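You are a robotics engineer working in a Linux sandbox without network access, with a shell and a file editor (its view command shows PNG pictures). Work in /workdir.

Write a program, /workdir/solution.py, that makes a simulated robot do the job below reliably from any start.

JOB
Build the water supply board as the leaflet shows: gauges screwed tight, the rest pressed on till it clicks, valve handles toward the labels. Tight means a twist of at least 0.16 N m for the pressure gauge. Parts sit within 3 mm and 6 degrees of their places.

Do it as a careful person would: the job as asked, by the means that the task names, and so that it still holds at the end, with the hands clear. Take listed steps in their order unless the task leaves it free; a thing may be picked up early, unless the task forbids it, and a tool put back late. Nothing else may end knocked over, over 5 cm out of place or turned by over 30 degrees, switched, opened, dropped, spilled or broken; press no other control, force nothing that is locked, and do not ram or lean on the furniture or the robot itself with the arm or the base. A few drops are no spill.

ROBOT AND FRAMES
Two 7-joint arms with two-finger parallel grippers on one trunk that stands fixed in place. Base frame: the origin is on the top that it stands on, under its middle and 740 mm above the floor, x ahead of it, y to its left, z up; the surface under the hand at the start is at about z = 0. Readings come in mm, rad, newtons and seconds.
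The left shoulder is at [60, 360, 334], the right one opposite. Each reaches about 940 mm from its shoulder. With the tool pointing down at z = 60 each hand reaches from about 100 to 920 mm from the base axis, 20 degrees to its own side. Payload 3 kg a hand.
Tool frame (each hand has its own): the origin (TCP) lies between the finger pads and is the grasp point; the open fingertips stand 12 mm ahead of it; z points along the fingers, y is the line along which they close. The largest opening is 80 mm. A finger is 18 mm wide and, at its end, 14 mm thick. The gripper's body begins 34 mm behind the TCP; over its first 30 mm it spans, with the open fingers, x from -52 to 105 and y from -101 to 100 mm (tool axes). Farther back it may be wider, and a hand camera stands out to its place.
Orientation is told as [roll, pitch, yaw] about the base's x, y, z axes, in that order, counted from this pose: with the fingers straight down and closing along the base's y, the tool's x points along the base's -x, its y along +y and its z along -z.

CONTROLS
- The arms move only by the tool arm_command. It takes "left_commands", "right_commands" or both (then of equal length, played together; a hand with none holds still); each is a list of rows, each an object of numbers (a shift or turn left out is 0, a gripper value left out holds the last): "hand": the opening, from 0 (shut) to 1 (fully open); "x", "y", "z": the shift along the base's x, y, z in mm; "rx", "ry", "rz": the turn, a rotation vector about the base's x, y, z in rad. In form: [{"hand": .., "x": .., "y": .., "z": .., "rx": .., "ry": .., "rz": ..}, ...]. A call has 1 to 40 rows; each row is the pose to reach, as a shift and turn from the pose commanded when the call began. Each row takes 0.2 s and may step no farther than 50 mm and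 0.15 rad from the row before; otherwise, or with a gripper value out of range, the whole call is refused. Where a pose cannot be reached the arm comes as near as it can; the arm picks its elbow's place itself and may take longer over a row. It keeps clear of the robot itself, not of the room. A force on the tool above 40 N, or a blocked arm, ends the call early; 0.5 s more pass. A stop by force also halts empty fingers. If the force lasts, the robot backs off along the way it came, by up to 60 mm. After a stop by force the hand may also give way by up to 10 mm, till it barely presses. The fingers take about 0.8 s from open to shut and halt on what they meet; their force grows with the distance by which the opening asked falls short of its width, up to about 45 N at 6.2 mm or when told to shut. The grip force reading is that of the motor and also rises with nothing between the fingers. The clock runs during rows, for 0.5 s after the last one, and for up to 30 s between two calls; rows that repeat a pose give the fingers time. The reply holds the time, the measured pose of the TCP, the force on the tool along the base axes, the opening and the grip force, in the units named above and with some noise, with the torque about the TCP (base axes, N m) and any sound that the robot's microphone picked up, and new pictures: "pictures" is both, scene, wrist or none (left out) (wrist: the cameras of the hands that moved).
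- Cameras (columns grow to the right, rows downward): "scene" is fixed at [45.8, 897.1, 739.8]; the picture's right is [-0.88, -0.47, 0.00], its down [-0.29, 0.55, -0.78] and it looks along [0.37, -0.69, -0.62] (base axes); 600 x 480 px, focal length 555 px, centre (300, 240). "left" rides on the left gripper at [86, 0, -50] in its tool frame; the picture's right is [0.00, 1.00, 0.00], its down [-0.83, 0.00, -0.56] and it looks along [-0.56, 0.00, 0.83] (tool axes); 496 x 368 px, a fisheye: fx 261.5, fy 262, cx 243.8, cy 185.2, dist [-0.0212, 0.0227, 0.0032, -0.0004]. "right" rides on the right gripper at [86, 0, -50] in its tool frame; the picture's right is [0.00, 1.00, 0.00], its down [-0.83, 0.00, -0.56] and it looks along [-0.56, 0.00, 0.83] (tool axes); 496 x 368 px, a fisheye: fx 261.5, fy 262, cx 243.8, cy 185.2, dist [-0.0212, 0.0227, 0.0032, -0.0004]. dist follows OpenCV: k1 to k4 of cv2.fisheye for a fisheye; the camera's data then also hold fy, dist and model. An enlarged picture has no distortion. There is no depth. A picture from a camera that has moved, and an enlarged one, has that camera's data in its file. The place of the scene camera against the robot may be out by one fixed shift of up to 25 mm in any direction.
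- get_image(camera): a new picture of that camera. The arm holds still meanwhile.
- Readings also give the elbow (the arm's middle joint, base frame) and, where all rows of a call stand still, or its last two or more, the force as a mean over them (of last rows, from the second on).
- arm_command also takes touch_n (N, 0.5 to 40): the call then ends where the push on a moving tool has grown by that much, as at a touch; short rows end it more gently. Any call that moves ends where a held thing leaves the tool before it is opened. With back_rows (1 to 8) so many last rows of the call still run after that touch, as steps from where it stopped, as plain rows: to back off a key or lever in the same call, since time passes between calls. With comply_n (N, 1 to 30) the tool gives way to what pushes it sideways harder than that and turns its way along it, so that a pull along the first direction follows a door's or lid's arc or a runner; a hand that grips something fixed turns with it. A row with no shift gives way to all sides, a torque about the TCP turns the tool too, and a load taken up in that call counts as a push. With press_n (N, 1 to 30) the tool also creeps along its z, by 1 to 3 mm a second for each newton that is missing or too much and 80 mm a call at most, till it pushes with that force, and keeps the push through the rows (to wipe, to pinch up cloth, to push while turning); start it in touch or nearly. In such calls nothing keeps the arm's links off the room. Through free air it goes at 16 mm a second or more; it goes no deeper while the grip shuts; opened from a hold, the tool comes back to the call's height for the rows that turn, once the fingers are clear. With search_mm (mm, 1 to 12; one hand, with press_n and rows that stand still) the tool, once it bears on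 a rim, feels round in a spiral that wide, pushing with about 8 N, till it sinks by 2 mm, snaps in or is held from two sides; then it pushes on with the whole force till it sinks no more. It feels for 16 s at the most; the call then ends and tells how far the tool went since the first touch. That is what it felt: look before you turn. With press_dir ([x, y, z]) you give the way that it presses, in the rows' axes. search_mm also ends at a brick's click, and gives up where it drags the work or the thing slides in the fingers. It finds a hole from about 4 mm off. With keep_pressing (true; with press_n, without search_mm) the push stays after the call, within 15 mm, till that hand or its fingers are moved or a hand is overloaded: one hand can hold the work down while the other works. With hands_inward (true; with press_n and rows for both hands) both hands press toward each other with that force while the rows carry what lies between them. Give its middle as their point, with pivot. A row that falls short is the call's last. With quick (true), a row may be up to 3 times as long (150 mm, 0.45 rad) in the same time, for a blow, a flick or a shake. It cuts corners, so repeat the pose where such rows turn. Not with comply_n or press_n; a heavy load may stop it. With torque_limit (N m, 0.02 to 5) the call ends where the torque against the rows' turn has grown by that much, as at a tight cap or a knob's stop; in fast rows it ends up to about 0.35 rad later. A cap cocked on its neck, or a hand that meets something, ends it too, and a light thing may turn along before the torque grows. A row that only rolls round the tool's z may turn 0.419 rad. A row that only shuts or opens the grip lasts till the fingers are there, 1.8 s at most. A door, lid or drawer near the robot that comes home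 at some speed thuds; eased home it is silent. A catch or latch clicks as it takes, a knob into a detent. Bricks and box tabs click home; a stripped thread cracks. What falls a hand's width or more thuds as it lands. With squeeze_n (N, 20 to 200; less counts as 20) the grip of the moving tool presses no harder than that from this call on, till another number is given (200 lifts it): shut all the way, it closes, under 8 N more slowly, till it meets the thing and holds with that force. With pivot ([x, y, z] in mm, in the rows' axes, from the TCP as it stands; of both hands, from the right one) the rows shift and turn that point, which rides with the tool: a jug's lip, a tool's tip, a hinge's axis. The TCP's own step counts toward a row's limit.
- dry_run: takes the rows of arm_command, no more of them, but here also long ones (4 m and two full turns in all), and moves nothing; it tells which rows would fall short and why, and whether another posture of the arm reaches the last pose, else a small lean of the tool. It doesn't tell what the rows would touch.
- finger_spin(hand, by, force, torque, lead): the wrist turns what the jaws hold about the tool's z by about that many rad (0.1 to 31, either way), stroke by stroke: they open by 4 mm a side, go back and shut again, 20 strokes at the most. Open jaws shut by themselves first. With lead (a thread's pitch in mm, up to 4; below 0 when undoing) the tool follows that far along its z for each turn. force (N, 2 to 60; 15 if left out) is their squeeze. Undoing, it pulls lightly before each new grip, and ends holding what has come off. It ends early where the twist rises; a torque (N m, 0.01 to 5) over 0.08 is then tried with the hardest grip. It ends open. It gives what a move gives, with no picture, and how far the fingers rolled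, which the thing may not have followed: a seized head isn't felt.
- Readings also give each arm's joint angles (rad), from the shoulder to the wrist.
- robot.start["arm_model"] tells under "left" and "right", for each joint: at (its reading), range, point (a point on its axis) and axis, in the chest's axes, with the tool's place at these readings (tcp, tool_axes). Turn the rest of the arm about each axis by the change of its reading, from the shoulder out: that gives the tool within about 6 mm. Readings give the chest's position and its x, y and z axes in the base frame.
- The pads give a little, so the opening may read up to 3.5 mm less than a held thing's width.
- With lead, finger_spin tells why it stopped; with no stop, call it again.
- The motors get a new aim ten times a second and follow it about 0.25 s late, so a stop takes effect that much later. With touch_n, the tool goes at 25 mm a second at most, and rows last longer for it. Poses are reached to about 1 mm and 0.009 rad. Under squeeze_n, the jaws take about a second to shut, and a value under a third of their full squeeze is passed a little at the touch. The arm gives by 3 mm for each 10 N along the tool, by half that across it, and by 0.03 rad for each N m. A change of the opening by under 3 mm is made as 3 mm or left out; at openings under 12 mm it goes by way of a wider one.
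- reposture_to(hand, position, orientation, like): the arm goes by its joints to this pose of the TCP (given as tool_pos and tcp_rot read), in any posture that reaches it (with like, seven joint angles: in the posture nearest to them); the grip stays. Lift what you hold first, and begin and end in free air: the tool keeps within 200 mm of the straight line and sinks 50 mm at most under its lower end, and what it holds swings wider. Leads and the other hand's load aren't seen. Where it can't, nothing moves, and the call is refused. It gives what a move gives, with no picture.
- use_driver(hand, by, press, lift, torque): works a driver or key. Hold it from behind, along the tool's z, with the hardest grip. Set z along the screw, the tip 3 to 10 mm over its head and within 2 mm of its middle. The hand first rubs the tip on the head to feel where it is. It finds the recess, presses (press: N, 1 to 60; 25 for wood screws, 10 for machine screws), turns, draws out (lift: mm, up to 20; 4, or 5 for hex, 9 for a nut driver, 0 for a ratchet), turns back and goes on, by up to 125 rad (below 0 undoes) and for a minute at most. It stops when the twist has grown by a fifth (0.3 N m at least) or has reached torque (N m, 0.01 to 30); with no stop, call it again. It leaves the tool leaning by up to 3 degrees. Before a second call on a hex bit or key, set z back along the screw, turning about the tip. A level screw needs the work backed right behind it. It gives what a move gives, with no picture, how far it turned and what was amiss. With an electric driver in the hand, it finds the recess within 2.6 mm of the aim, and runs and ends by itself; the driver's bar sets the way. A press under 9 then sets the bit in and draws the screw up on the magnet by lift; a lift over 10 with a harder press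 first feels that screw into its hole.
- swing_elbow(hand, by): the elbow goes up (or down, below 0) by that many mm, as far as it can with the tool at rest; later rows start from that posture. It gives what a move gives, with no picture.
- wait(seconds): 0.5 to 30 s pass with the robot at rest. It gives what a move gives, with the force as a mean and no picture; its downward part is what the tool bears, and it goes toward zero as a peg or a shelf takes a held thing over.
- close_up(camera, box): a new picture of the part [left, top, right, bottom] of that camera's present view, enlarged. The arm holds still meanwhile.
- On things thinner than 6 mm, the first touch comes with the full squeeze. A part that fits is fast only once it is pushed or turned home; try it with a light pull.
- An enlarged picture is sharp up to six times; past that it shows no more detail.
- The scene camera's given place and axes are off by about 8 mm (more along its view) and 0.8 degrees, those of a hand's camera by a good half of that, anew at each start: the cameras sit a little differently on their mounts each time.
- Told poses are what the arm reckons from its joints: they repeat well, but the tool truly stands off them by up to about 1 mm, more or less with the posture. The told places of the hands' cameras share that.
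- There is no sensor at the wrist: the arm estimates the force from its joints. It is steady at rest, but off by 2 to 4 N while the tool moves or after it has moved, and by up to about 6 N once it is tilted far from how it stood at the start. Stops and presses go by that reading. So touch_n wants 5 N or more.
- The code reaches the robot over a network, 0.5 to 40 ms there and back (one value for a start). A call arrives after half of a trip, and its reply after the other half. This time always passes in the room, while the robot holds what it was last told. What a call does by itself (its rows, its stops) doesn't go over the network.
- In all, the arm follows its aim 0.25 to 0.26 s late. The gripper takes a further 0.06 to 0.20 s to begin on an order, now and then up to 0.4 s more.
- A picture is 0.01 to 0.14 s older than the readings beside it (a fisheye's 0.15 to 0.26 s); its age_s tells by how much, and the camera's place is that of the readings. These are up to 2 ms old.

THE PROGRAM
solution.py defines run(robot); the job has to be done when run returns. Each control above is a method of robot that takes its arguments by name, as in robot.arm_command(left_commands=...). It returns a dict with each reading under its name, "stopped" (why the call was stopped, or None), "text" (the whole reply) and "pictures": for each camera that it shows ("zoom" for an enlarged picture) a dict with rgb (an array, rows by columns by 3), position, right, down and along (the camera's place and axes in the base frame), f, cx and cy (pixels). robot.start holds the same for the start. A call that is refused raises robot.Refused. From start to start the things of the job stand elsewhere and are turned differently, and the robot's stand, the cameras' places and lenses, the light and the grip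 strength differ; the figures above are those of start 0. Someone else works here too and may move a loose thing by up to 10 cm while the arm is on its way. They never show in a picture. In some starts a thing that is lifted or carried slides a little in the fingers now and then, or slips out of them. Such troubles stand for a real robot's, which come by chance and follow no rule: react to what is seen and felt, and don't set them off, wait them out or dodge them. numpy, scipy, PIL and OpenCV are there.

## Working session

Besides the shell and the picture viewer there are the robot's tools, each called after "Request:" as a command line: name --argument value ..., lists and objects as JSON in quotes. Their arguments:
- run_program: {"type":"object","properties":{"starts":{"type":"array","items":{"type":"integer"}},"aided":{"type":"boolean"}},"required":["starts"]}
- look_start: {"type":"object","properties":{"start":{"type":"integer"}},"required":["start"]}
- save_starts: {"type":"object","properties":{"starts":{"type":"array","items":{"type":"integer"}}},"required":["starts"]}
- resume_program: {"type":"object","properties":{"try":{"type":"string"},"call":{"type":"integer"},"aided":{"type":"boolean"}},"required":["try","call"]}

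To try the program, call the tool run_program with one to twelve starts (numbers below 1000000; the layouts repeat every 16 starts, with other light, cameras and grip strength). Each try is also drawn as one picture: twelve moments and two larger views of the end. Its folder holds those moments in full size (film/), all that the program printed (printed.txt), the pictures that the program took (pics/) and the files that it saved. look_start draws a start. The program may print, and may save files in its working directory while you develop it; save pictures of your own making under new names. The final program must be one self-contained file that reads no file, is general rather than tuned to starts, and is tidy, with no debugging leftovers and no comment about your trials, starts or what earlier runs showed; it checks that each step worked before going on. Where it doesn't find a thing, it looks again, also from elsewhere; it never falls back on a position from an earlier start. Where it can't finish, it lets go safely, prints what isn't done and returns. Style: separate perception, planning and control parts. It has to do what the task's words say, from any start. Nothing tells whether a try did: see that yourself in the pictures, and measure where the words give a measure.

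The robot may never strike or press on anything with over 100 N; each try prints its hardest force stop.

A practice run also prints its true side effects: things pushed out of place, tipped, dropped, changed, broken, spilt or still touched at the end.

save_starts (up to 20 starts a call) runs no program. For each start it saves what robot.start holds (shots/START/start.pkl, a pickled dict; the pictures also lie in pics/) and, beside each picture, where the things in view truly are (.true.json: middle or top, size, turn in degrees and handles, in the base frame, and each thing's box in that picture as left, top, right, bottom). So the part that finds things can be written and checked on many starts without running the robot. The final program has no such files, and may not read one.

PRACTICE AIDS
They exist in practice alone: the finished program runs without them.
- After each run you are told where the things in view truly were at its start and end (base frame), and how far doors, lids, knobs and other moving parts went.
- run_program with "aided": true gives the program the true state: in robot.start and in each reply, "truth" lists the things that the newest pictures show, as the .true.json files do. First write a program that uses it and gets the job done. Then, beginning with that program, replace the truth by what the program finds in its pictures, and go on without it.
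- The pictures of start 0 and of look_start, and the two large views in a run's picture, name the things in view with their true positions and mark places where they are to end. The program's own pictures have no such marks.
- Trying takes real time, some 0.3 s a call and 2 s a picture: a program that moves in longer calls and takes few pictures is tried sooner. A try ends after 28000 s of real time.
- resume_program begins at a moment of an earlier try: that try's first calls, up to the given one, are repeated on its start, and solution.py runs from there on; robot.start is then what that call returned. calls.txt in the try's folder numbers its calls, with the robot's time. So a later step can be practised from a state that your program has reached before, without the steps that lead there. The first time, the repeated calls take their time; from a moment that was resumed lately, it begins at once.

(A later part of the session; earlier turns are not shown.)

```bash
cd /workdir; sed -n 1,330p src/60_job.py
```

```text
# ======================================================================================================
# The job
# ======================================================================================================

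class Crew:
    """The two arms at the bench: one works while the other keeps out of the way."""

    def __init__(self, robot):
        self.rig = Rig(robot)
        self.arms, self.bench = self.rig.arms, None

    def space(self, arm):
        other = self.arms[OTHER[arm.hand]]
        if self.bench is None:
            return Space(arm.hand, None, NOTHING, other.joints, floor=360)
        obstacles = self.bench.obstacles() + (other.part.body if other.load else NOTHING)
        space = Space(arm.hand, self.bench, obstacles, other.joints)
        return space.carrying(arm.load, arm.grasp) if arm.load else space

    def travel(self, arm, posture):
        return arm.travel(self.space(arm), posture)

    def park(self, arm):
        while joint_distance(arm.joints, PARKED) > 0.2 and not self.travel(arm, PARKED):
            if not arm.step_back():
                raise Setback(f'the {arm.hand} arm found no way to its rest')
        arm.trail.clear()

    def rest(self):
        for arm in self.arms.values():
            self.park(arm)

    def use(self, hand):
        self.park(self.arms[OTHER[hand]])
        return self.arms[hand]

    def can_start(self, arm, way):
        """Brings an arm to the start of a way. Returns whether it is there and can follow the way."""
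        return self.travel(arm, way.posture) and arm.can_follow(way.poses[1:])

    def come_down(self, arm, ways):
        """Brings an arm over the end of the first way that it can follow. Returns that end, or None."""
        for way in itertools.islice(ways, 6):
            if self.can_start(arm, way):
                arm.way = way
                arm.move(way.poses[1])
                return way.poses[2]
        return None


class Scout:
    """Looks about, and keeps what is known of the bench up to date."""

    def __init__(self, crew):
        self.crew, self.pitches = crew, itertools.cycle((210, 210, 170))

    @property
    def bench(self):
        return self.crew.bench

    def scenery(self):
        return self.bench.furniture() if self.bench else NOTHING

    def aim(self, arm, points, distance, earlier=(), blockers=NOTHING, **limits):
        """Brings the arm's camera to where it sees the points. Returns whether it could."""
        other = self.crew.arms[OTHER[arm.hand]]
        blockers += self.scenery() + TRUNK + arm_body(other.hand, other.joints)
        posture = plan_look(self.crew.space(arm), arm.joints, points, distance, blockers,
                            [view.eye for view in earlier], **limits)
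        arm.open(80)
        return posture is not None and self.crew.travel(arm, posture)

    def get_bearings(self):
        """Finds the board, and learns from its labels how the cameras really sit."""
        for arm in self.crew.arms.values():
            arm.rise_to(max(430, arm.pose[2, 3]))
        for hand, (x, y) in itertools.product(HANDS, ((330, 0), (400, 200), (400, -200))):
            arm = self.crew.use(hand)
            if not self.aim(arm, np.array([(x, y, 0.0)]), 530, elevations=(72, 86)):
                continue
            board = find_board(arm.picture())
            if board is None:
                continue
            self.crew.bench = Bench(board)
            views = [view for hand in HANDS for view in self.view_labels(self.crew.use(hand))]
            self.bench.board, scores = calibrate(board, views)
            if np.median(scores) > 0.6:
                return
            self.crew.bench = None
        raise Setback('the board was not found')

    def view_labels(self, arm):
        side, views = SIDE[arm.hand], []
        for y, distance, azimuth in ((0, 400, 180), (110, 210, 180), (-100, 210, 180), (-100, 210, 270),
                                     (0, 400, 270), (110, 210, 90), (0, 380, 90), (0, 210, 30)):
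            centre = carry(self.bench.board, (-40, side * y, BOARD_TOP))
            if self.aim(arm, centre[None], distance, azimuths=[side * azimuth + k for k in (0, -20, 20)]):
                views.append(arm.close_up(centre, 0.68 * distance))
        return views

    def search(self, near=None):
        """Looks for the parts that are missing: near a point first, then all over the bench."""
        for around in ([] if near is None else [near]) + [None]:
            if any(map(self.bench.missing, KINDS_OF_PART)):
                self.survey(around)

    def survey(self, around):
        """Looks over the bench, or over all near a point, square by square and from two sides."""
        bench, pitch = self.bench, next(self.pitches)
        centres = [centre + BOARD_TOP * UP for centre in bench.grid(pitch, pitch / 2)
                   if around is None or np.abs(centre - around)[:2].max() < 250]
        tiles = [Tile(centre, pitch / 2, bench.furniture() + TRUNK) for centre in centres]
        for hand in HANDS:
            for tile in sorted(tiles, key=lambda tile: -SIDE[hand] * tile.centre[1]):
                for _ in range(3 if SIDE[hand] * tile.centre[1] > -60 else 0):
                    if tile.is_seen() or not self.aim(self.crew.use(hand), tile.unseen(), 2 * pitch, tile.views,
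                                                      elevations=(62, 78)):
                        break
                    arm = self.crew.arms[hand]
                    sight = arm.sight(self.scenery())
                    for other in tiles:
                        if other is tile or other.gains_by(sight):
                            other.add(arm.close_up(other.centre, other.half + 60, self.scenery()))
        self.interpret([tile for tile in tiles if tile.views], around is None)

    def interpret(self, tiles, is_whole):
        """Brings the list of loose parts up to date from the tiles of a survey."""
        if not tiles:
            return
        bench = self.bench
        bench.loose = [part for part in bench.loose
                       if not (part.kind in FITTINGS and any(tile.holds(part.centre) for tile in tiles))]
        views = [view for tile in tiles for view in tile.views]
        centres = np.array([tile.centre for tile in tiles])
        middle = (centres.min(0) + centres.max(0)) / 2
        overview = Patch(middle, np.abs(centres - middle).max() + 200, 5, views, bench.things()).merge()
        if is_whole:
            found = find_pegboard(overview, views, BOARD_BASE.moved(bench.board) + bench.furniture())
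            bench.pegboard = NOTHING if found is None else PEGBOARD.moved(found)
        bench.loose += find_parts(overview, views, bench.things(), filter(bench.missing, HEADERS.values()))
        for tile in tiles:
            bench.loose += tile.parts(views, bench.things(), FITTINGS)

    def examine(self, part, hand):
        """Looks at a loose part and its neighbours from close by. Returns the part as it is now known."""
        bench, kind = self.bench, part.kind
        tile = Tile(part.centre, kind.radius + 45, NOTHING)
        standing = sum((other.body for other in bench.fitted.values()), NOTHING)
        for hand, distance in itertools.product((hand, OTHER[hand]), (210, 210, 310)):
            if len(tile.views) < 2:
                arm = self.crew.use(hand)
                if self.aim(arm, carry(part.pose, kind.samples), distance + kind.radius, tile.views, standing):
                    tile.add(arm.close_up(tile.centre, tile.half + 45, self.scenery()))
        if not tile.views:
            return part
        kinds = FITTINGS if kind in FITTINGS else [kind]
        bench.loose = [other for other in bench.loose if not (other.kind in kinds and tile.holds(other.centre))]
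        found = tile.parts(tile.views, bench.things(), kinds)
        bench.loose += found
        alike = [other for other in found if other.kind is kind]
        if not alike:
            raise Setback(f'the {kind.name} is no longer where it was', part.centre)
        return min(alike, key=lambda other: np.linalg.norm(other.centre - part.centre))

    def recheck(self, arm, part):
        """Takes a last look at a loose part from just over it."""
        view = arm.close_up(part.centre, part.kind.radius + 15, self.scenery())
        T, score = fit_pose(part.kind.body, part.pose, [view], self.bench.things([part]),
                            (3, 3, 0.3, 0.001, 0.001, 0.1), (4, 3, 2, 1.2))
        if score < 0.25:
            raise Setback(f'the {part.kind.name} has moved', part.centre)
        part.pose = T

    def check_grip(self, arm, *helpers):
        """Sees how the part really lies in a hand. Returns that hand's view of it, and whether that is sure."""
        part = arm.part
        views = [each.close_up(part.centre, part.kind.radius + 25) for each in (arm, *helpers)]
        T, score = fit_held(part, arm.pose, views, self.bench.things())
        if score > SURE_HOLD:
            arm.grasp = replace(arm.grasp, local=inverse(T) @ arm.pose)
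        return views[0], score > SURE_HOLD

    def sight_seat(self, arm, place):
        """The pose that the held part is to get, as the hand's camera sees it from just over the place."""
        view, is_sure = self.check_grip(arm)
        if not is_sure:
            raise Setback(f'the {place.kind.name} sits badly in the {arm.hand} hand')
        seat = find_seat(self.bench, place, view, arm.part.body)
        return seat @ turn(UP, heading((inverse(seat) @ arm.part.pose)[:3, 0])) if place.kind.is_round else seat

    def inspect(self, arm, place):
        """The pose of a place as the hand's camera sees it, and that of the part on it or None."""
        part = self.bench.fitted[place]
        view = arm.close_up(part.centre, part.kind.radius + 25)
        seat = find_seat(self.bench, place, view)
        return seat, find_seated(part.kind, seat, view, self.bench.things([part]))

    def review(self, places):
        """Looks at the board from well above it. Returns those of the places on which it misses the part."""
        doubtful = set(places)
        for hand, azimuth in itertools.product(HANDS, (180, 120)):
            if doubtful:
                arm, azimuths = self.crew.use(hand), [SIDE[hand] * azimuth + k for k in (0, -20, 20)]
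                if self.aim(arm, self.bench.finished().centres, 450, azimuths=azimuths, elevations=(66, 78)):
                    doubtful = {place for place in doubtful if self.inspect(arm, place)[1] is None}
        return doubtful


class Handler:
    """Picks parts up, passes them from hand to hand and puts them down."""

    def __init__(self, crew, scout):
        self.crew, self.scout, self.bench, self.tried = crew, scout, crew.bench, []

    def picks(self, part, finals=None):
        """Ways to pick a part up: those first that haven't been tried."""
        spare = []
        for pick in plan_picks(self.bench, part, self.bench.obstacles([part]), finals):
            times = sum(map(pick.resembles, self.tried))
            if times == 0:
                yield pick
            elif times == 1:
                spare.append(pick)
        yield from spare

    def fetch(self, place):
        """Gets a part for the place into a hand, held so that it can be fitted. Returns that arm."""
        finals = seating_grasps(self.bench, place)
        for _ in range(5):
            part = self.scout.examine(*self.choose(place.kind, finals))
            arm = self.pick_up(self.picks(part, finals))
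            if arm:
                return arm if arm.grasp.upright else self.hand_over(arm, finals[OTHER[arm.hand]])
            self.make_room(part)
        raise Setback(f'no {place.kind.name} could be gripped')

    def choose(self, kind, finals):
        """The part to take next, and the hand to look at it with. Those near the board go while there is room."""
        finished = self.bench.finished()

        def rank(part):
            failures = sum(np.linalg.norm(pick.part.centre - part.centre) < 25 for pick in self.tried)
            return failures, finished.distance(part.centre, 2000)

        parts = sorted((part for part in self.bench.loose if part.kind is kind), key=rank)
        if not parts:
            raise Setback(f'no {kind.name} was found')
        for part in parts:
            for pick in self.picks(part, finals):
                return part, pick.hand
        part = next(filter(self.first_to_move, parts), parts[0])
        return part, nearer_hand(part.centre)

    def pick_up(self, picks):
        """Lifts a part in the first of these ways that an arm can follow. Returns that arm, or None."""
        for pick in itertools.islice(picks, 6):
            self.tried.append(pick)
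            arm, part = self.crew.use(pick.hand), pick.part
            arm.open(pick.grasp.opening)
            if self.crew.come_down(arm, [pick.way]) is not None:
                self.scout.recheck(arm, part)
                arm.move(above(pick.grasp.tool(part), 38))
                arm.take(part, pick.grasp)
                self.bench.loose.remove(part)
                arm.leave()
                if pick.grasp.skew:
                    self.scout.check_grip(arm)
                return arm
        return None

    def hand_over(self, giver, finals):
        """Passes the part to the other hand, which takes it from above. Returns that arm."""
        crew, taker = self.crew, self.crew.arms[OTHER[giver.hand]]
        taker.open(upright_grasps(giver.load)[0].opening)
        meetings = plan_meetings(self.bench, giver.hand, giver.load, giver.grasp, finals, giver.joints)
        for meeting in itertools.islice(meetings, 8):
            if crew.can_start(giver, meeting.giving) and crew.can_start(taker, meeting.taking):
                break
            crew.park(taker)
        else:
            raise Setback('the hands found no way to meet')
        grasp, stand_off = meeting.grasp, taker.pose
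        try:
            taker.move(taker.pose @ shift(z=20))
            _, is_sure = self.scout.check_grip(giver, taker)
            if not (is_sure and taking_grasps([grasp], giver.grasp, 0.3)):
                raise Setback(f'the {giver.load.name} has shifted too far to be passed on')
            taker.move(giver.part.pose @ grasp.local @ shift(z=-38))
            taker.take(giver.part, grasp)
        except Setback:
            taker.move(taker.pose @ shift(z=-min(40.0, taker.short_of(stand_off))), stand_off)
            raise
        try:
            giver.open(giver.grasp.opening)
        finally:
            giver.command(giver.rows([giver.pose @ STAND_OFF], 20))
        crew.park(giver)
        return taker

    def put_down(self, arm):
        """Lays the held part on a free spot from where it can be taken well."""
        bench, kind = self.bench, arm.load
        self.crew.use(arm.hand)
        self.scout.check_grip(arm)
        place = min((place for place in PLACES if place.kind is kind), key=lambda place: place in bench.fitted)
        finals = seating_grasps(bench, place)
        for rest in resting_poses(kind, arm.grasp):
            ways = plan_put_downs(bench, self.crew.space(arm), kind, arm.grasp, rest, arm.pose[:3, 3], finals)
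            T = self.crew.come_down(arm, ways)
            if T is not None:
                break
        else:
            raise Setback(f'there was no room to put the {kind.name} down')
        if arm.feel(shift(z=-8) @ T) > 13:
            arm.feel(shift(z=-8) @ T, 12)
        bench.loose.append(arm.part)
        arm.open(arm.grasp.opening)
        arm.leave()

    def first_to_move(self, part):
        """The part itself if it can be gripped; else the nearest neighbour that can, unless that is no use."""
        if not any(plan_picks(self.bench, part, self.bench.obstacles(self.bench.loose))):
            return None
        near = [other for other in self.bench.loose if other.body.distance(part.centre, 200) < 130]
        near.sort(key=lambda other: np.linalg.norm(other.centre - part.centre))
        return next((other for other in near if any(self.picks(other))), None)

    def make_room(self, part):
```

```bash
cd /workdir; sed -n 330,600p src/60_job.py
```

```text
    def make_room(self, part):
        """Moves a part that can't be taken as it lies to a free spot, or else one of its neighbours."""
        first = self.first_to_move(part)
        arm = first and self.pick_up(self.picks(part if first is part else self.examined(first)))
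        if not arm:
            raise Setback(f'the {part.kind.name} could not be gripped', part.centre)
        self.put_down(arm)

    def examined(self, part):
        return self.scout.examine(part, nearer_hand(part.centre))

    def clear_board(self):
        """Moves aside the fittings that would be in the way, or out of reach, once the board is full."""
        for _ in range(10):
            part = next((part for part in self.bench.loose
                         if gets_shut_in(self.bench, part) and self.first_to_move(part)), None)
            if part is None:
                return
            part = self.examined(part)
            if gets_shut_in(self.bench, part):
                self.make_room(part)


class Fitter:
    """Fits the parts, and makes good what goes wrong."""

    def __init__(self, crew, scout):
        self.crew, self.scout, self.bench = crew, scout, crew.bench
        self.handler, self.fast, self.done = Handler(crew, scout), set(), set()
        self.catches, self.turned = 0, {}

    def build(self):
        self.persist(self.scout.search, 3)
        for place in PLACES:
            if place.kind not in FITTINGS or HEADER_PLACES[place.row] in self.done:
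                self.persist(self.handler.clear_board, 4)
                self.persist(lambda: self.fit(place), 8)

    def finish(self):
        """Empties the hands, takes them clear of the board and sees that all is still on it."""
        self.persist(self.crew.rest, 3)
        for arm in self.crew.arms.values():
            if arm.load:
                arm.let_go()
        self.done -= self.scout.review(self.done)

    def persist(self, task, attempts):
        """Tries a task again after each setback, once the hands are free and all parts are fast or accounted for.

        A fit or a plan that breaks down numerically counts as a setback too.
        """
        where = None
        for attempt in range(attempts):
            try:
                self.free_hands()
                if self.has_popped():
                    self.refasten()
                if attempt:
                    self.scout.search(where)
                return task()
            except (Setback, ValueError, cv2.error) as setback:
                print(f'Setback: {setback}.')
                where = getattr(setback, 'where', None)

    def free_hands(self):
        for arm in self.crew.arms.values():
            arm.leave()
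        for arm in self.crew.arms.values():
            if arm.load:
                self.handler.put_down(arm)

    def has_clicked(self):
        return self.crew.rig.catches > self.catches

    def has_popped(self):
        return self.crew.rig.catches < self.catches

    def refasten(self):
        """Presses on the parts in turn, from the middle of the latest row, till what has popped has clicked again.

        A header that carries fittings is pressed through them.
        """
        fitted = list(self.bench.fitted)
        covered = {HEADER_PLACES[place.row] for place in fitted if place.kind in FITTINGS}
        suspects = [place for place in fitted if place in self.fast - covered and place.kind is not GAUGE]
        for place in sorted(suspects, key=lambda place: (place.row != fitted[-1].row, abs(place.seat[1, 3]))):
            arm = self.has_popped() and self.come_back(place)
            if arm:
                self.push_home(arm, place, self.scout.inspect(arm, place)[0], self.catches)
                arm.leave()
        if self.has_popped():
            self.catches = self.crew.rig.catches
            raise Setback('a part that was heard to pop has not clicked again')

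    def fit(self, place):
        """Puts a part on its place, unless one is there, and works on it till it is fast and seen to be right.

        A valve no longer turns once it has clicked, so it is set straight before it is pushed home.
        """
        arm = self.come_back(place) if place in self.bench.fitted else self.put_on(place)
        if not arm:
            raise Setback(f'no arm could get back to the {place.name}')
        for attempt in range(6):
            if self.has_popped() and (attempt or place.kind is GAUGE):
                raise Setback('a part has popped out of its catch')
            seat, found = self.scout.inspect(arm, place)
            askew = 0.0 if found is None else difference(seat, found)[1][2]
            if place.kind is not GAUGE and self.has_clicked():
                self.fast.add(place)
                self.catches = self.crew.rig.catches
            if place in self.fast:
                if abs(askew) < 6 * DEG:
                    self.done.add(place)
                return arm.leave()
            if found is None:
                del self.bench.fitted[place]
                raise Setback(f'the {place.name} did not stay in its place', seat[:3, 3])
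            if place.kind is GAUGE:
                self.screw_in(arm, place, found)
            elif place.kind in VALVES.values() and abs(askew) > (2 + attempt / 2) * DEG:
                self.straighten(arm, place, found, askew)
            else:
                self.push_home(arm, place, found, self.catches + 1)
            arm.rise_to(arm.way.poses[1][2, 3])
        raise Setback(f'the {place.name} is not yet as it should be')

    def come_over(self, arm, grasp, place):
        ways = plan_seatings(self.bench, self.crew.space(arm), grasp, place, arm.joints)
        return self.crew.come_down(arm, sorted(ways, key=lambda way: way.cost)) is not None

    def come_back(self, place):
        """Brings an empty hand over a part that is on its place. Returns that arm, or None."""
        for hand, grasps in seating_grasps(self.bench, place).items():
            if grasps:
                arm = self.crew.use(hand)
                arm.grasp = max(grasps, key=lambda grasp: grasp.merit)
                arm.open(arm.grasp.opening)
                if self.come_over(arm, arm.grasp, place):
                    return arm
        return None

    def put_on(self, place):
        """Fetches a part and sets it on its place, pressing all but a valve as far as the grip allows.

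        Returns the arm, which has let go and stands over the part.
        """
        arm = self.handler.fetch(place)
        if not self.come_over(arm, arm.grasp, place):
            raise Setback(f'the {arm.hand} arm could not bring the {place.name} to its place')
        self.catches = max(self.catches, self.crew.rig.catches)
        try:
            self.set_on(arm, place)
            if not (self.has_clicked() or place.kind in VALVES.values()):
                arm.press(8 if place.kind is GAUGE else 22, 2)
            arm.open(arm.grasp.opening)
        finally:
            if not arm.load:
                self.bench.fitted[place] = Part(place.kind, self.bench.seat(place))
        arm.rise_to(arm.way.poses[1][2, 3])
        return arm

    def set_on(self, arm, place):
        for _ in range(3):
            T = self.line_up(arm, place)
            if self.enter_port(arm, T) if place.kind is GAUGE else self.slide_on(arm, place, T):
                return
            arm.rise_to(T[2, 3] + 45)
        raise Setback(f'the {place.name} would not go on')

    def line_up(self, arm, place):
        """Brings the held part just over its place. Returns the tool pose at which it will be home."""
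        for _ in range(3):
            T = self.scout.sight_seat(arm, place) @ arm.grasp.local
            move, rotation = difference(above(T), arm.pose)
            arm.move(above(T))
            if np.linalg.norm(move) < 3 and np.linalg.norm(rotation) < 2 * DEG:
                break
        return T

    def slide_on(self, arm, place, T):
        """Lowers the held part toward the tool pose T. Returns whether it went well past the rim."""
        rim = T[2, 3] + place.rim - place.seat[2, 3]
        arm.move(shift(z=rim + 8 - T[2, 3]) @ T)
        arm.feel(shift(z=-2) @ T)
        if arm.pose[2, 3] > rim - 7:
            arm.press(12, 1, search_mm=5)
            arm.ease()
        return arm.pose[2, 3] < rim - 7 or self.has_clicked()

    def enter_port(self, arm, T):
        """Touches a port's rim with the held gauge, and then lowers it in. Returns whether it went below the rim."""
        beside = T @ shift(y=5)
        arm.move(shift(z=16) @ beside)
        arm.feel(beside)
        rim = arm.pose[2, 3]
        arm.rise_to(rim + 3)
        arm.move(shift(z=rim + 3 - T[2, 3]) @ T)
        arm.feel(T)
        if arm.pose[2, 3] > rim - 2:
            arm.press(10, 1, search_mm=5)
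            arm.ease()
        return arm.pose[2, 3] < rim - 2

    def push_home(self, arm, place, T, catches):
        """Presses on the part at this pose with the fingertips, harder each time, till so many catches hold."""
        kind = place.kind
        top = pose(carry(T, (*kind.upright[0][:2], kind.height)), arm.pose[:3, :3]) @ shift(z=-FINGERTIP)
        arm.move(shift(z=10) @ top)
        arm.shut()
        arm.feel(shift(z=-3) @ top)
        for depth in (0, 3, 5, 7, 9):
            if self.crew.rig.catches < catches:
                arm.press(30, 2)
                if depth:
                    arm.shove(depth)
                arm.ease()
        arm.move(shift(z=10) @ top)
        arm.open(arm.grasp.opening)

    def grip_on_place(self, arm, place, T):
        """Grips the part that stands at this pose from straight above."""
        part = Part(place.kind, T)
        tool = pose(carry(T, arm.grasp.point), axes_from(-UP, arm.pose[:3, 0]))
        arm.move(shift(z=30) @ tool)
        arm.take(part, replace(arm.grasp, local=inverse(T) @ tool, width=place.kind.upright[1]))
        arm.load = None

    def straighten(self, arm, place, T, askew):
        """Turns back a valve that stands askew at this pose."""
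        self.grip_on_place(arm, place, T)
        arm.twist(-askew, 0.4)
        arm.open(arm.grasp.opening)

    def screw_in(self, arm, place, T):
        """Screws a gauge that stands in its port tight. One that binds too early is taken out again."""
        self.grip_on_place(arm, place, T)
        arm.press(8, 1.6)
        turned, is_tight = arm.screw(30, GAUGE_TORQUE)
        self.turned[place] = self.turned.get(place, 0) + turned
        if is_tight and self.turned[place] > GAUGE_TURNS:
            self.fast.add(place)
        elif is_tight:
            arm.screw(-self.turned.pop(place) - 2 * np.pi, 2 * GAUGE_TORQUE)
            arm.shut()
            arm.load = GAUGE
            del self.bench.fitted[place]
            raise Setback(f'the {place.name} bound before it was home')
        arm.open(arm.grasp.opening)


def run(robot):
    done = set()
    crew = Crew(robot)
    try:
        scout = Scout(crew)
        scout.get_bearings()
        fitter = Fitter(crew, scout)
        done = fitter.done
        fitter.build()
        fitter.finish()
    except Setback as setback:
        print(f'Gave up: {setback}.')
    left = [place.name for place in PLACES if place not in done]
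    print(f'Not done: {", ".join(left)}.' if left else 'The water supply board is built.')
```

```bash
cd /workdir; cat src/50_control.py; cat dev/t_r1.py dev/cases.py dev/ed.py
```

```text
# ======================================================================================================
# Control
# ======================================================================================================

MOST_ROWS = 40


class Setback(Exception):
    """A step didn't go as planned. where is the spot that needs another look, if there is one."""

    def __init__(self, message, where=None):
        super().__init__(message)
        self.where = where


class Refusal(Setback):
    """The robot refused a call."""


class Rig:
    """The robot, its latest readings, and how many parts it has heard click home and not pop out again."""

    def __init__(self, robot):
        self.robot, self.readings, self.catches, self.arms = robot, dict(robot.start), 0, {}
        self.arms = {hand: Arm(self, hand) for hand in HANDS}

    def call(self, control, **arguments):
        try:
            reply = getattr(self.robot, control)(**arguments)
        except self.robot.Refused as refusal:
            raise Refusal(f'{control} was refused: {refusal}') from refusal
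        self.readings.update(reply)
        heard = str(reply.get('heard'))
        self.catches += heard.count('snap') + heard.count('click') - heard.count('pop')
        for arm in self.arms.values():
            arm.check_hold(str(reply.get('stopped')))
        return reply

    def body(self):
        return sum((arm_body(arm.hand, arm.joints) + hand_body(arm.opening).moved(arm.pose)
                    for arm in self.arms.values()), TRUNK)


class Arm:
    """One arm with its hand and camera, and the kind of part that it holds, by which grasp."""

    def __init__(self, rig, hand):
        self.rig, self.hand = rig, hand
        self.load, self.grasp = None, None
        self.trail, self.way = [], None
        self.calibration, self.chance = Calibration(), np.random.default_rng(0)
        self.lens = View(rig.call('get_image', camera=hand)['pictures'][hand], np.eye(4), self.calibration)

    def reading(self, name):
        return np.array(self.rig.readings[f'{self.hand}_{name}'], float)

    @property
    def pose(self):
        axes = Rotation.from_euler('xyz', self.reading('tcp_rot')).as_matrix()
        return pose(self.reading('tool_pos'), axes) @ FINGERS_DOWN

    @property
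    def joints(self):
        return self.reading('joint angles')

    @property
    def opening(self):
        return float(self.reading('grip_width'))

    @property
    def part(self):
        return Part(self.load, self.pose @ inverse(self.grasp.local))

    def picture(self, scenery=NOTHING):
        reply = self.rig.call('get_image', camera=self.hand)
        return View(reply['pictures'][self.hand], self.pose, self.calibration, self.rig.body() + scenery)

    def sight(self, scenery=NOTHING):
        """The camera as it now stands, without a new picture."""
        self.lens.tool, self.lens.cover = self.pose, self.rig.body() + scenery
        self.lens.update()
        return self.lens

    def close_up(self, centre, half, scenery=NOTHING):
        """A picture of all within half of a point, enlarged unless that fills the view."""
        middle = self.sight().project(centre).clip(20, self.lens.size - 20)
        radius = self.lens.focal[0] * np.arctan(half / np.linalg.norm(centre - self.lens.eye))
        if radius > 175:
            return self.picture(scenery)
        box = np.r_[(middle - radius).clip(0, None), np.minimum(middle + radius, self.lens.size)]
        reply = self.rig.call('close_up', camera=self.hand, box=[int(round(edge)) for edge in box])
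        return View(reply['pictures']['zoom'], self.pose, self.calibration, self.rig.body() + scenery)

    def check_hold(self, stopped):
        if self.load and (self.opening < 3 or f'({self.hand} hand): the held thing left' in stopped):
            lost, self.load = self.part, None
            raise Setback(f'the {lost.kind.name} slipped out of the {self.hand} hand', lost.centre)

    def command(self, rows, **options):
        return self.rig.call('arm_command', **{f'{self.hand}_commands': rows}, **options)

    def rows(self, path, step):
        """Rows that lead the tool straight through the poses, at most step apart."""
        start, rows = self.pose, []
        for a, b in zip([start, *path], path):
            move, rotation = difference(a, b)
            count = int(max(np.linalg.norm(move), 200 * np.linalg.norm(rotation)) / step) + 1
            for share in np.arange(1, count + 1) / count:
                T = pose(share * move + a[:3, 3]) @ turn(rotation, share) @ pose(axes=a[:3, :3])
                values = np.concatenate(difference(start, T)).tolist()
                rows.append(dict(zip(('x', 'y', 'z', 'rx', 'ry', 'rz'), values)))
        return rows

    def can_follow(self, path):
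        reply = self.rig.call('dry_run', **{f'{self.hand}_commands': self.rows(path, 30)})
        return not any('fall short' in key for key in reply)

    def short_of(self, T):
        return np.linalg.norm(T[:3, 3] - self.pose[:3, 3])

    def move(self, *path, step=20):
        """Goes straight through the poses in free air. A jolt as it lifts off something doesn't end that."""
        for _ in range(4):
            start, rows = self.pose, self.rows(path, step)
            stopped = self.command(rows + rows[-1:])['stopped']
            if stopped and rows[0]['z'] > 1 and self.short_of(start) < 4:
                continue
            if stopped and 'force' in stopped and rows[-1]['z'] < 1:
                raise Setback(f'the {self.hand} hand ran into something')
            if stopped or self.short_of(path[-1]) < 1.5:
                break
            path = path[-1:]
        if self.short_of(path[-1]) > 8:
            raise Setback(f'the {self.hand} hand was held up')

    def feel(self, T, force=8):
        """Goes slowly toward a pose, till it touches something. Returns how far it stopped short."""
        self.command(self.rows([T], max(2.5, self.short_of(T) / 36)), touch_n=force)
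        return self.short_of(T)

    def rise_to(self, height):
        self.move(shift(z=height - self.pose[2, 3]) @ self.pose)

    def leave(self):
        """Goes back up the way by which it came down."""
        if self.way:
            entry, over, _ = self.way.poses
            lifted = above(self.pose, max(0.0, over[2, 3] - self.pose[2, 3]))
            self.move(lifted, pose(entry[:3, 3], lifted[:3, :3]))
            self.way = None

    def travel(self, space, goal):
        """Goes by its joints to a posture. Returns whether it got there."""
        for attempt in range(4):
            route = space.route(self.joints, goal, self.chance, direct=attempt == 0)
            if route is None:
                return False
            for start, end in zip([self.joints, *route], route):
                self.trail.append(self.joints)
                if not self.swing(start, end):
                    break
            else:
                return True
        return False

    def step_back(self):
        """Retraces its last swing. Returns whether there was one."""
        return bool(self.trail) and self.swing(self.joints, self.trail.pop())

    def swing(self, start, end):
        """Goes from one posture to another in short steps. Returns whether it could keep to that line."""
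        line = np.linspace(start, end, int(np.abs(end - start).max() / 0.8) + 2)
        for last, posture in zip(line, line[1:]):
            if np.ptp(ball_centres(self.hand, np.array([self.joints, last])), axis=0).max() > 55:
                return False
            T = tool_pose(self.hand, posture)
            try:
                reply = self.rig.call('reposture_to', hand=self.hand, position=T[:3, 3].tolist(),
                                      orientation=roll_pitch_yaw(T @ FINGERS_DOWN).tolist(), like=posture.tolist())
            except Refusal:
                if not self.glide(tool_pose(self.hand, np.linspace(last, posture, 6)[1:])):
                    return False
            else:
                if reply['stopped'] and self.short_of(T) > 10:
                    raise Setback(f'the {self.hand} arm was stopped: {reply["stopped"]}')
        return True

    def glide(self, poses):
        """Leads the tool through the poses with the elbow left to the robot, if it can. Returns whether it did."""
        path = list(poses)
        if len(self.rows(path, 29)) >= MOST_ROWS or not self.can_follow(path):
            return False
        self.move(*path, step=29)
        return True

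    def open(self, opening):
        self.load = None
        if abs(opening - self.opening) > 1.5:
            self.command([{'hand': min(opening / 80, 1.0)}])

    def shut(self):
        """Shuts the fingers with their whole force."""
        self.command([{'hand': 0.0}] * 2)

    def take(self, part, grasp):
        """Feels its way to a part, and grips it."""
        T = grasp.tool(part)
        if self.feel(T) > 2.5:
            raise Setback(f'the {self.hand} hand touched something on its way to the {part.kind.name}', part.centre)
        self.shut()
        width = self.opening
        if not -3.5 < width - grasp.width < 3.5 + 24 * abs(grasp.skew):
            self.open(grasp.opening)
            raise Setback(f'the {self.hand} hand shut to {width:.0f} mm on the {part.kind.name}', part.centre)
        if width > grasp.width + 3.5:
            grasp = replace(grasp, local=inverse(part.pose) @ T, width=width, upright=False)
        self.load, self.grasp = part.kind, replace(grasp, skew=0.0, spare=12.0)

    def let_go(self):
        """Lowers what it holds till that bears on something, lets go and rises clear."""
        start = self.pose
        self.feel(shift(z=-start[2, 3]) @ start, 10)
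        self.open(self.grasp.opening)
        self.move(pose(start[:3, 3], self.pose[:3, :3]))

    def press(self, force, seconds, **options):
        """Presses straight down."""
        self.command([{'z': 0.0}] * int(seconds / 0.2), press_n=force, press_dir=[0, 0, -1], **options)

    def shove(self, depth):
        """Adds a short push to a press, for what takes more than a steady press may give."""
        self.command([{'z': -depth}, {'z': -depth}, {'z': 3.0}])

    def ease(self):
        """Takes the push off what the tool bears on."""
        for _ in range(3):
            push = self.reading('force')[2]
            if push < 6:
                return
            self.command([{'z': 0.3 * (push - 2)}])

    def screw(self, angle, torque):
        """Screws what stands between the fingers in, or out. Returns how far it turned, and whether it got tight."""
        self.load, turned = None, 0.0
        for _ in range(4):
            reply = self.rig.call('finger_spin', hand=self.hand, by=angle - turned, force=20, torque=torque,
                                  lead=np.copysign(GAUGE_PITCH, angle))
            turned += np.copysign(float(reply.get('fingers rolled', 0)), angle)
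            if reply['stopped'] or abs(turned) > abs(angle) - 0.2:
                break
        return turned, 'rose to the torque' in reply['text']

    def twist(self, angle, torque):
        """Turns slowly about the vertical, unless that takes more than the torque."""
        T = self.pose
        T[:3] = np.c_[turn(UP, angle)[:3, :3] @ T[:3, :3], T[:3, 3]]
        self.command(self.rows([T], 4), torque_limit=torque)
# perception regression: surveys and examines against the truth
import sys; exec(open('/workdir/dev/cases.py').read())
def dd(p): return '%s %s t%.0f c%.2f'%(p.kind.name,p.centre.round().astype(int).tolist(),tilt_of(p.pose),p.certainty)
for run in sys.argv[1:]:
    J=Job(run); t0=time.time(); ix=[i for _,t in J.surveys[0]['tiles'] for i in t]; tr=truths(J,ix)
    bench,_=run_survey(J,0)
    if not tr: print(run,'no truth',[dd(p) for p in bench.loose],flush=True); continue
    print(run,'survey %.0fs'%(time.time()-t0),'MISSED',[(k.name,c.round().tolist(),t) for k,c,t in tr if not any(p.kind is k and np.linalg.norm(p.centre-c)<10 for p in bench.loose)],
      'FALSE',[dd(p) for p in bench.loose if not any(p.kind is k and np.linalg.norm(p.centre-c)<10 for k,c,t in tr)],flush=True)
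    seen=[]
    for n,kind,c,ix in examines(J):
        if sum(np.linalg.norm(c-o)<5 for o in seen)>1: continue
        seen.append(c); tr=truths(J,ix); tile,found,kinds=run_examine(J,n,kind,c,ix)
        miss=[(k.name,x.round().tolist(),t) for k,x,t in tr if k in kinds and tile.holds(x,-5) and x[2]<55 and not any(p.kind is k and np.linalg.norm(p.centre-x)<5 for p in found)]
        false=[dd(p) for p in found if not any(p.kind is k and np.linalg.norm(p.centre-x)<5 for k,x,t in tr)]
        if miss or false: print('   examine',n,kind.name,c,'MISSED',miss,'FALSE',false,flush=True)
exec(open('/workdir/dev/jb.py').read())
import re
BY={k.name:k for k in KINDS_OF_PART}
def truths(J,ix):
    out=[]
    for i in ix:
        for t in J.log[i]['truth'] or []:
            if t['name'] in KINDS and not any(o[0] is KINDS[t['name']] and np.linalg.norm(o[1]-t['centre'])<6 for o in out): out.append((KINDS[t['name']],np.array(t['centre']),t['tilt']))
    return out
def snap_at(J,n): return max([k for k,s in enumerate(J.snaps) if s['n']<=n] or [0])
def views_of(J,ix,bench):
    V=[J.view(i) for i in ix]
    for v in V: v.cover=v.cover+bench.furniture()
    return V
def examines(J):
    L=open(J.dir+'/log.txt').read().split('\n')
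    for a,l in enumerate(L):
        m=re.match(r' *(\d+) .* examine <(.*) (\[.*\]) t(\d+)> \w+$',l)
        if m:
            end=next(int(x.split()[0]) for x in L[a+1:] if re.search(r' = <|examine .* !!',x)); n=int(m[1])
            ix=[i for i,e in enumerate(J.log) if n<e['n']<=end]
            if ix: yield n,BY[m[2]],np.array(eval(m[3]),float),ix
class FakeCrew: pass
def run_survey(J,k):
    S=J.surveys[k]; ix=[i for _,t in S['tiles'] for i in t]; n=J.log[ix[0]]['n']; bench=J.bench(snap_at(J,n))
    whole=len(S['tiles'])>12; bench.loose=[] if k==0 else [p for p in bench.loose if p.kind in FITTINGS]
    if k==0: bench.fitted={}; bench.pegboard=NOTHING
    V=dict(zip(ix,views_of(J,ix,bench))); tiles=[]
    half=105 if np.abs(S['tiles'][0][0]-S['tiles'][1][0]).max()>190 else 85
    for c,t in S['tiles']: T=Tile(c,half,NOTHING); T.views=[V[i] for i in t]; tiles.append(T)
    crew=FakeCrew(); crew.bench=bench; Scout(crew).interpret(tiles,whole); return bench,ix
def run_examine(J,n,kind,c,ix):
    bench=J.bench(snap_at(J,n)); tile=Tile(c,kind.radius+45,NOTHING); tile.views=views_of(J,ix,bench)
    kinds=FITTINGS if kind in FITTINGS else [kind]; tr=truths(J,ix)
    bench.loose=[p for p in bench.loose if not (p.kind in kinds and tile.holds(p.centre)) and not (p.kind is kind and kind not in FITTINGS)]
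    return tile,tile.parts(tile.views,bench.things(),kinds),kinds
def sub(f,a,b,n=1):
    f='/workdir/src/'+f; s=open(f).read(); assert s.count(a)>=1,(f,a); assert n!=1 or s.count(a)==1,('many',f,a); open(f,'w').write(s.replace(a,b))
def between(f,a,b,new):
    p='/workdir/src/'+f; s=open(p).read(); assert s.count(a)==1,(f,a,s.count(a)); i=s.index(a); j=s.index(b,i) if b else len(s); open(p,'w').write(s[:i]+new+s[j:])
```

```bash
cd /workdir; cat dev/t_j2.py; cat dev/t_y2.py; cat dev/t_x4.py
```

```text
# the whole job with the real control code on an ideal robot: where loads travel
import sys; argv=sys.argv; __name__='x'
exec(open('/workdir/dev/t_g1.py').read())
PATH=[]; PH=['']; NCALL=[0]
class FRobot:
    class Refused(Exception): pass
    def __init__(s): s.q={h:PARKED.copy() for h in HANDS}; s.w={h:80. for h in HANDS}; s.expect=24; s.start=s.reply(); s.crew=None
    def reply(s):
        r={'stopped':None,'text':''}
        for h in HANDS:
            T=tool_pose(h,s.q[h]); r.update({h+'_tool_pos':T[:3,3],h+'_tcp_rot':roll_pitch_yaw(T@FINGERS_DOWN),h+'_joint angles':s.q[h],h+'_grip_width':s.w[h],h+'_force':np.zeros(3)})
        return r
    def get_image(s,camera): return dict(s.reply(),pictures={camera:dict(rgb=np.zeros((8,8,3),np.uint8),f=261,cx=4,cy=4)})
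    def note(s,h,qs,what):
        arm=s.crew.arms[h]
        if arm.load:
            P=carry(tool_pose(h,np.array(qs)),carry(inverse(arm.grasp.local),arm.load.middle))
            for a,b in zip(P,P[1:]): PATH.append((PH[0]+what,*(a+b)/2,np.linalg.norm(a-b)))
    def reposture_to(s,hand,position,orientation,like):
        NCALL[0]+=1; s.note(hand,np.linspace(s.q[hand],like,12),' swing'); s.q[hand]=np.array(like); return s.reply()
    def dry_run(s,**a): return s.reply()
    def arm_command(s,**a):
        h=next(h for h in HANDS if h+'_commands' in a); T0=tool_pose(h,s.q[h]); qs=[s.q[h]]; NCALL[0]+=1
        assert len(a[h+'_commands'])<=40
        for row in a[h+'_commands']:
            if 'hand' in row: s.w[h]=row['hand']*80 or s.expect; continue
            T=pose(T0[:3,3]+[row.get(k,0) for k in 'xyz'],Rotation.from_rotvec([row.get(k,0) for k in('rx','ry','rz')]).as_matrix()@T0[:3,:3])
            o=postures(h,T,288)
            if len(o): qs.append(o[joint_distance(o,qs[-1]).argmin()])
        s.note(h,qs,' line') if len(qs)>1 else None; s.q[h]=qs[-1]; return s.reply()
class FScout:
    def examine(s,p,h): return p
    def recheck(s,*a): pass
    def check_grip(s,*a): return None,True
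    def search(s,*a): pass
_take=Arm.take
def take(self,part,grasp): self.rig.robot.expect=grasp.width; PH[0]='lift' if PH[0]!='meet' else 'meet'; return _take(self,part,grasp)
Arm.take=take
def phase(cls,name,label):
    f=getattr(cls,name)
    def g(*a,**k): PH[0]=label; return f(*a,**k)
    setattr(cls,name,g)
phase(Handler,'hand_over','meet'); phase(Handler,'put_down','put'); phase(Fitter,'come_over','seat'); phase(Handler,'pick_up','lift')
_pd=Handler.put_down
def pd(self,arm):
    _pd(self,arm); p=self.bench.loose[-1]; p.pose=shift(z=-p.body.corners()[:,2].min())@p.pose; PUTS.append(f'{p.kind.name}{p.centre[:2].round().astype(int).tolist()}t{tilt_of(p.pose):.0f}')
Handler.put_down=pd; PUTS=[]
def fit(self,place):
    arm=self.handler.fetch(place)
    if not self.come_over(arm,arm.grasp,place): raise Setback('no seating')
    arm.load=None; self.bench.fitted[place]=Part(place.kind,self.bench.seat(place)); self.done.add(place); arm.leave()
Fitter.fit=fit
_p=Fitter.persist; Fitter.persist=lambda s,t,n:_p(s,t,min(n,2))
def crew_for(bench):
    R=FRobot(); crew=Crew(R); R.crew=crew; crew.bench=bench; return crew
def report(bench):
    P=np.array([p[1:] for p in PATH]); ph=np.array([p[0] for p in PATH]); L=carry(inverse(bench.board),P[:,:3])
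    d=np.minimum(L[:,:2]-BENCH_LOW,BENCH_HIGH-L[:,:2]).min(1); z=(L[:,2]-15).clip(1,None); r=0.3*np.exp(-d/(1.2*z*(z/130)**0.5))
    return 'risk %.0f len %.1fm'%((r*P[:,3]).sum(),P[:,3].sum()/1e3)+' | '+' '.join(f"{k}:{(r*P[:,3])[ph==k].sum():.0f}/z{np.average(L[ph==k,2],weights=P[ph==k,3]+1e-9):.0f}/{L[ph==k,2].max():.0f}" for k in sorted(set(ph)))
for s in map(int,argv[1:]):
    bench=bench_of(s); T0=time.process_time(); PATH.clear(); PUTS.clear(); NCALL[0]=0
    bench.loose=[p for p in bench.loose if not (s==2 and np.linalg.norm(p.centre[:2]-(313,50))<5)]
    f=Fitter(crew_for(bench),FScout()); f.build(); print(s,'done',len(f.done),'t',round(time.process_time()-T0),'puts',len(PUTS),'calls',NCALL[0],report(bench),flush=True)
exec(open('/workdir/dev/t_g1.py').read().split("if __name__")[0])
for s in (0,1,2,5,8,15):
    b=bench_of(s); b.loose=[]
    for place in PLACES:
        out=[]
        for h in HANDS:
            sp=Space(h,b,b.obstacles()); gs=upright_grasps(place.kind); gs=gs[:1] if place.kind.is_round else gs
            ways=[w for g in gs for w in plan_seatings(b,sp,g,place)]
            if not ways: out.append(f'{h[0]} -                 '); continue
            w=min(ways,key=lambda w:w.cost); q=w.posture
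            for T in w.poses[1:]: o=postures(h,T,144); q=o[joint_distance(o,q).argmin()]
            out.append(f'{h[0]} {w.cost:4.1f} lock {locking(q):.1f} {q[:4].round(1)}')
        if place.kind is GAUGE or any('lock 0.%d'%k in o for o in out for k in range(4,10)) or any('lock 1' in o for o in out): print(s,b.seat(place)[:2,3].round(),place.kind.name[:9],*out,sep=' | ')
        b.fitted[place]=Part(place.kind,b.seat(place))
# last known true z of every part on the board, and the sounds
import pickle,sys,glob,numpy as np,collections
for d in sorted(sum((glob.glob(f'/workdir/runs/{a}*') for a in sys.argv[1:]),[])):
    try: J=pickle.load(open(d+'/job.pkl','rb'))
    except Exception as e: print(d,'no job'); continue
    last={}
    for e in J['log'][-14:]:
        for t in e['truth'] or []:
            if t['name'] in('hot ball valve','cold ball valve','brass end stop','pressure gauge','hot water header','cold water header'):
                last[t['name'],round(t['centre'][0]/12),round(t['centre'][1]/12)]=t
    want={'hot ball valve':111,'cold ball valve':111,'brass end stop':88,'pressure gauge':89,'hot water header':62,'cold water header':62}
    odd=[(k[0],t['centre']) for k,t in last.items() if t['centre'][2]!=want[k[0]] and t['centre'][2]>55]
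    heard=collections.Counter(s for c in J['calls'] if c[3] and c[3].get('heard') for s in c[3]['heard'].split(', '))
    print(d.split('/')[-1],len(last),dict(heard),odd)
```

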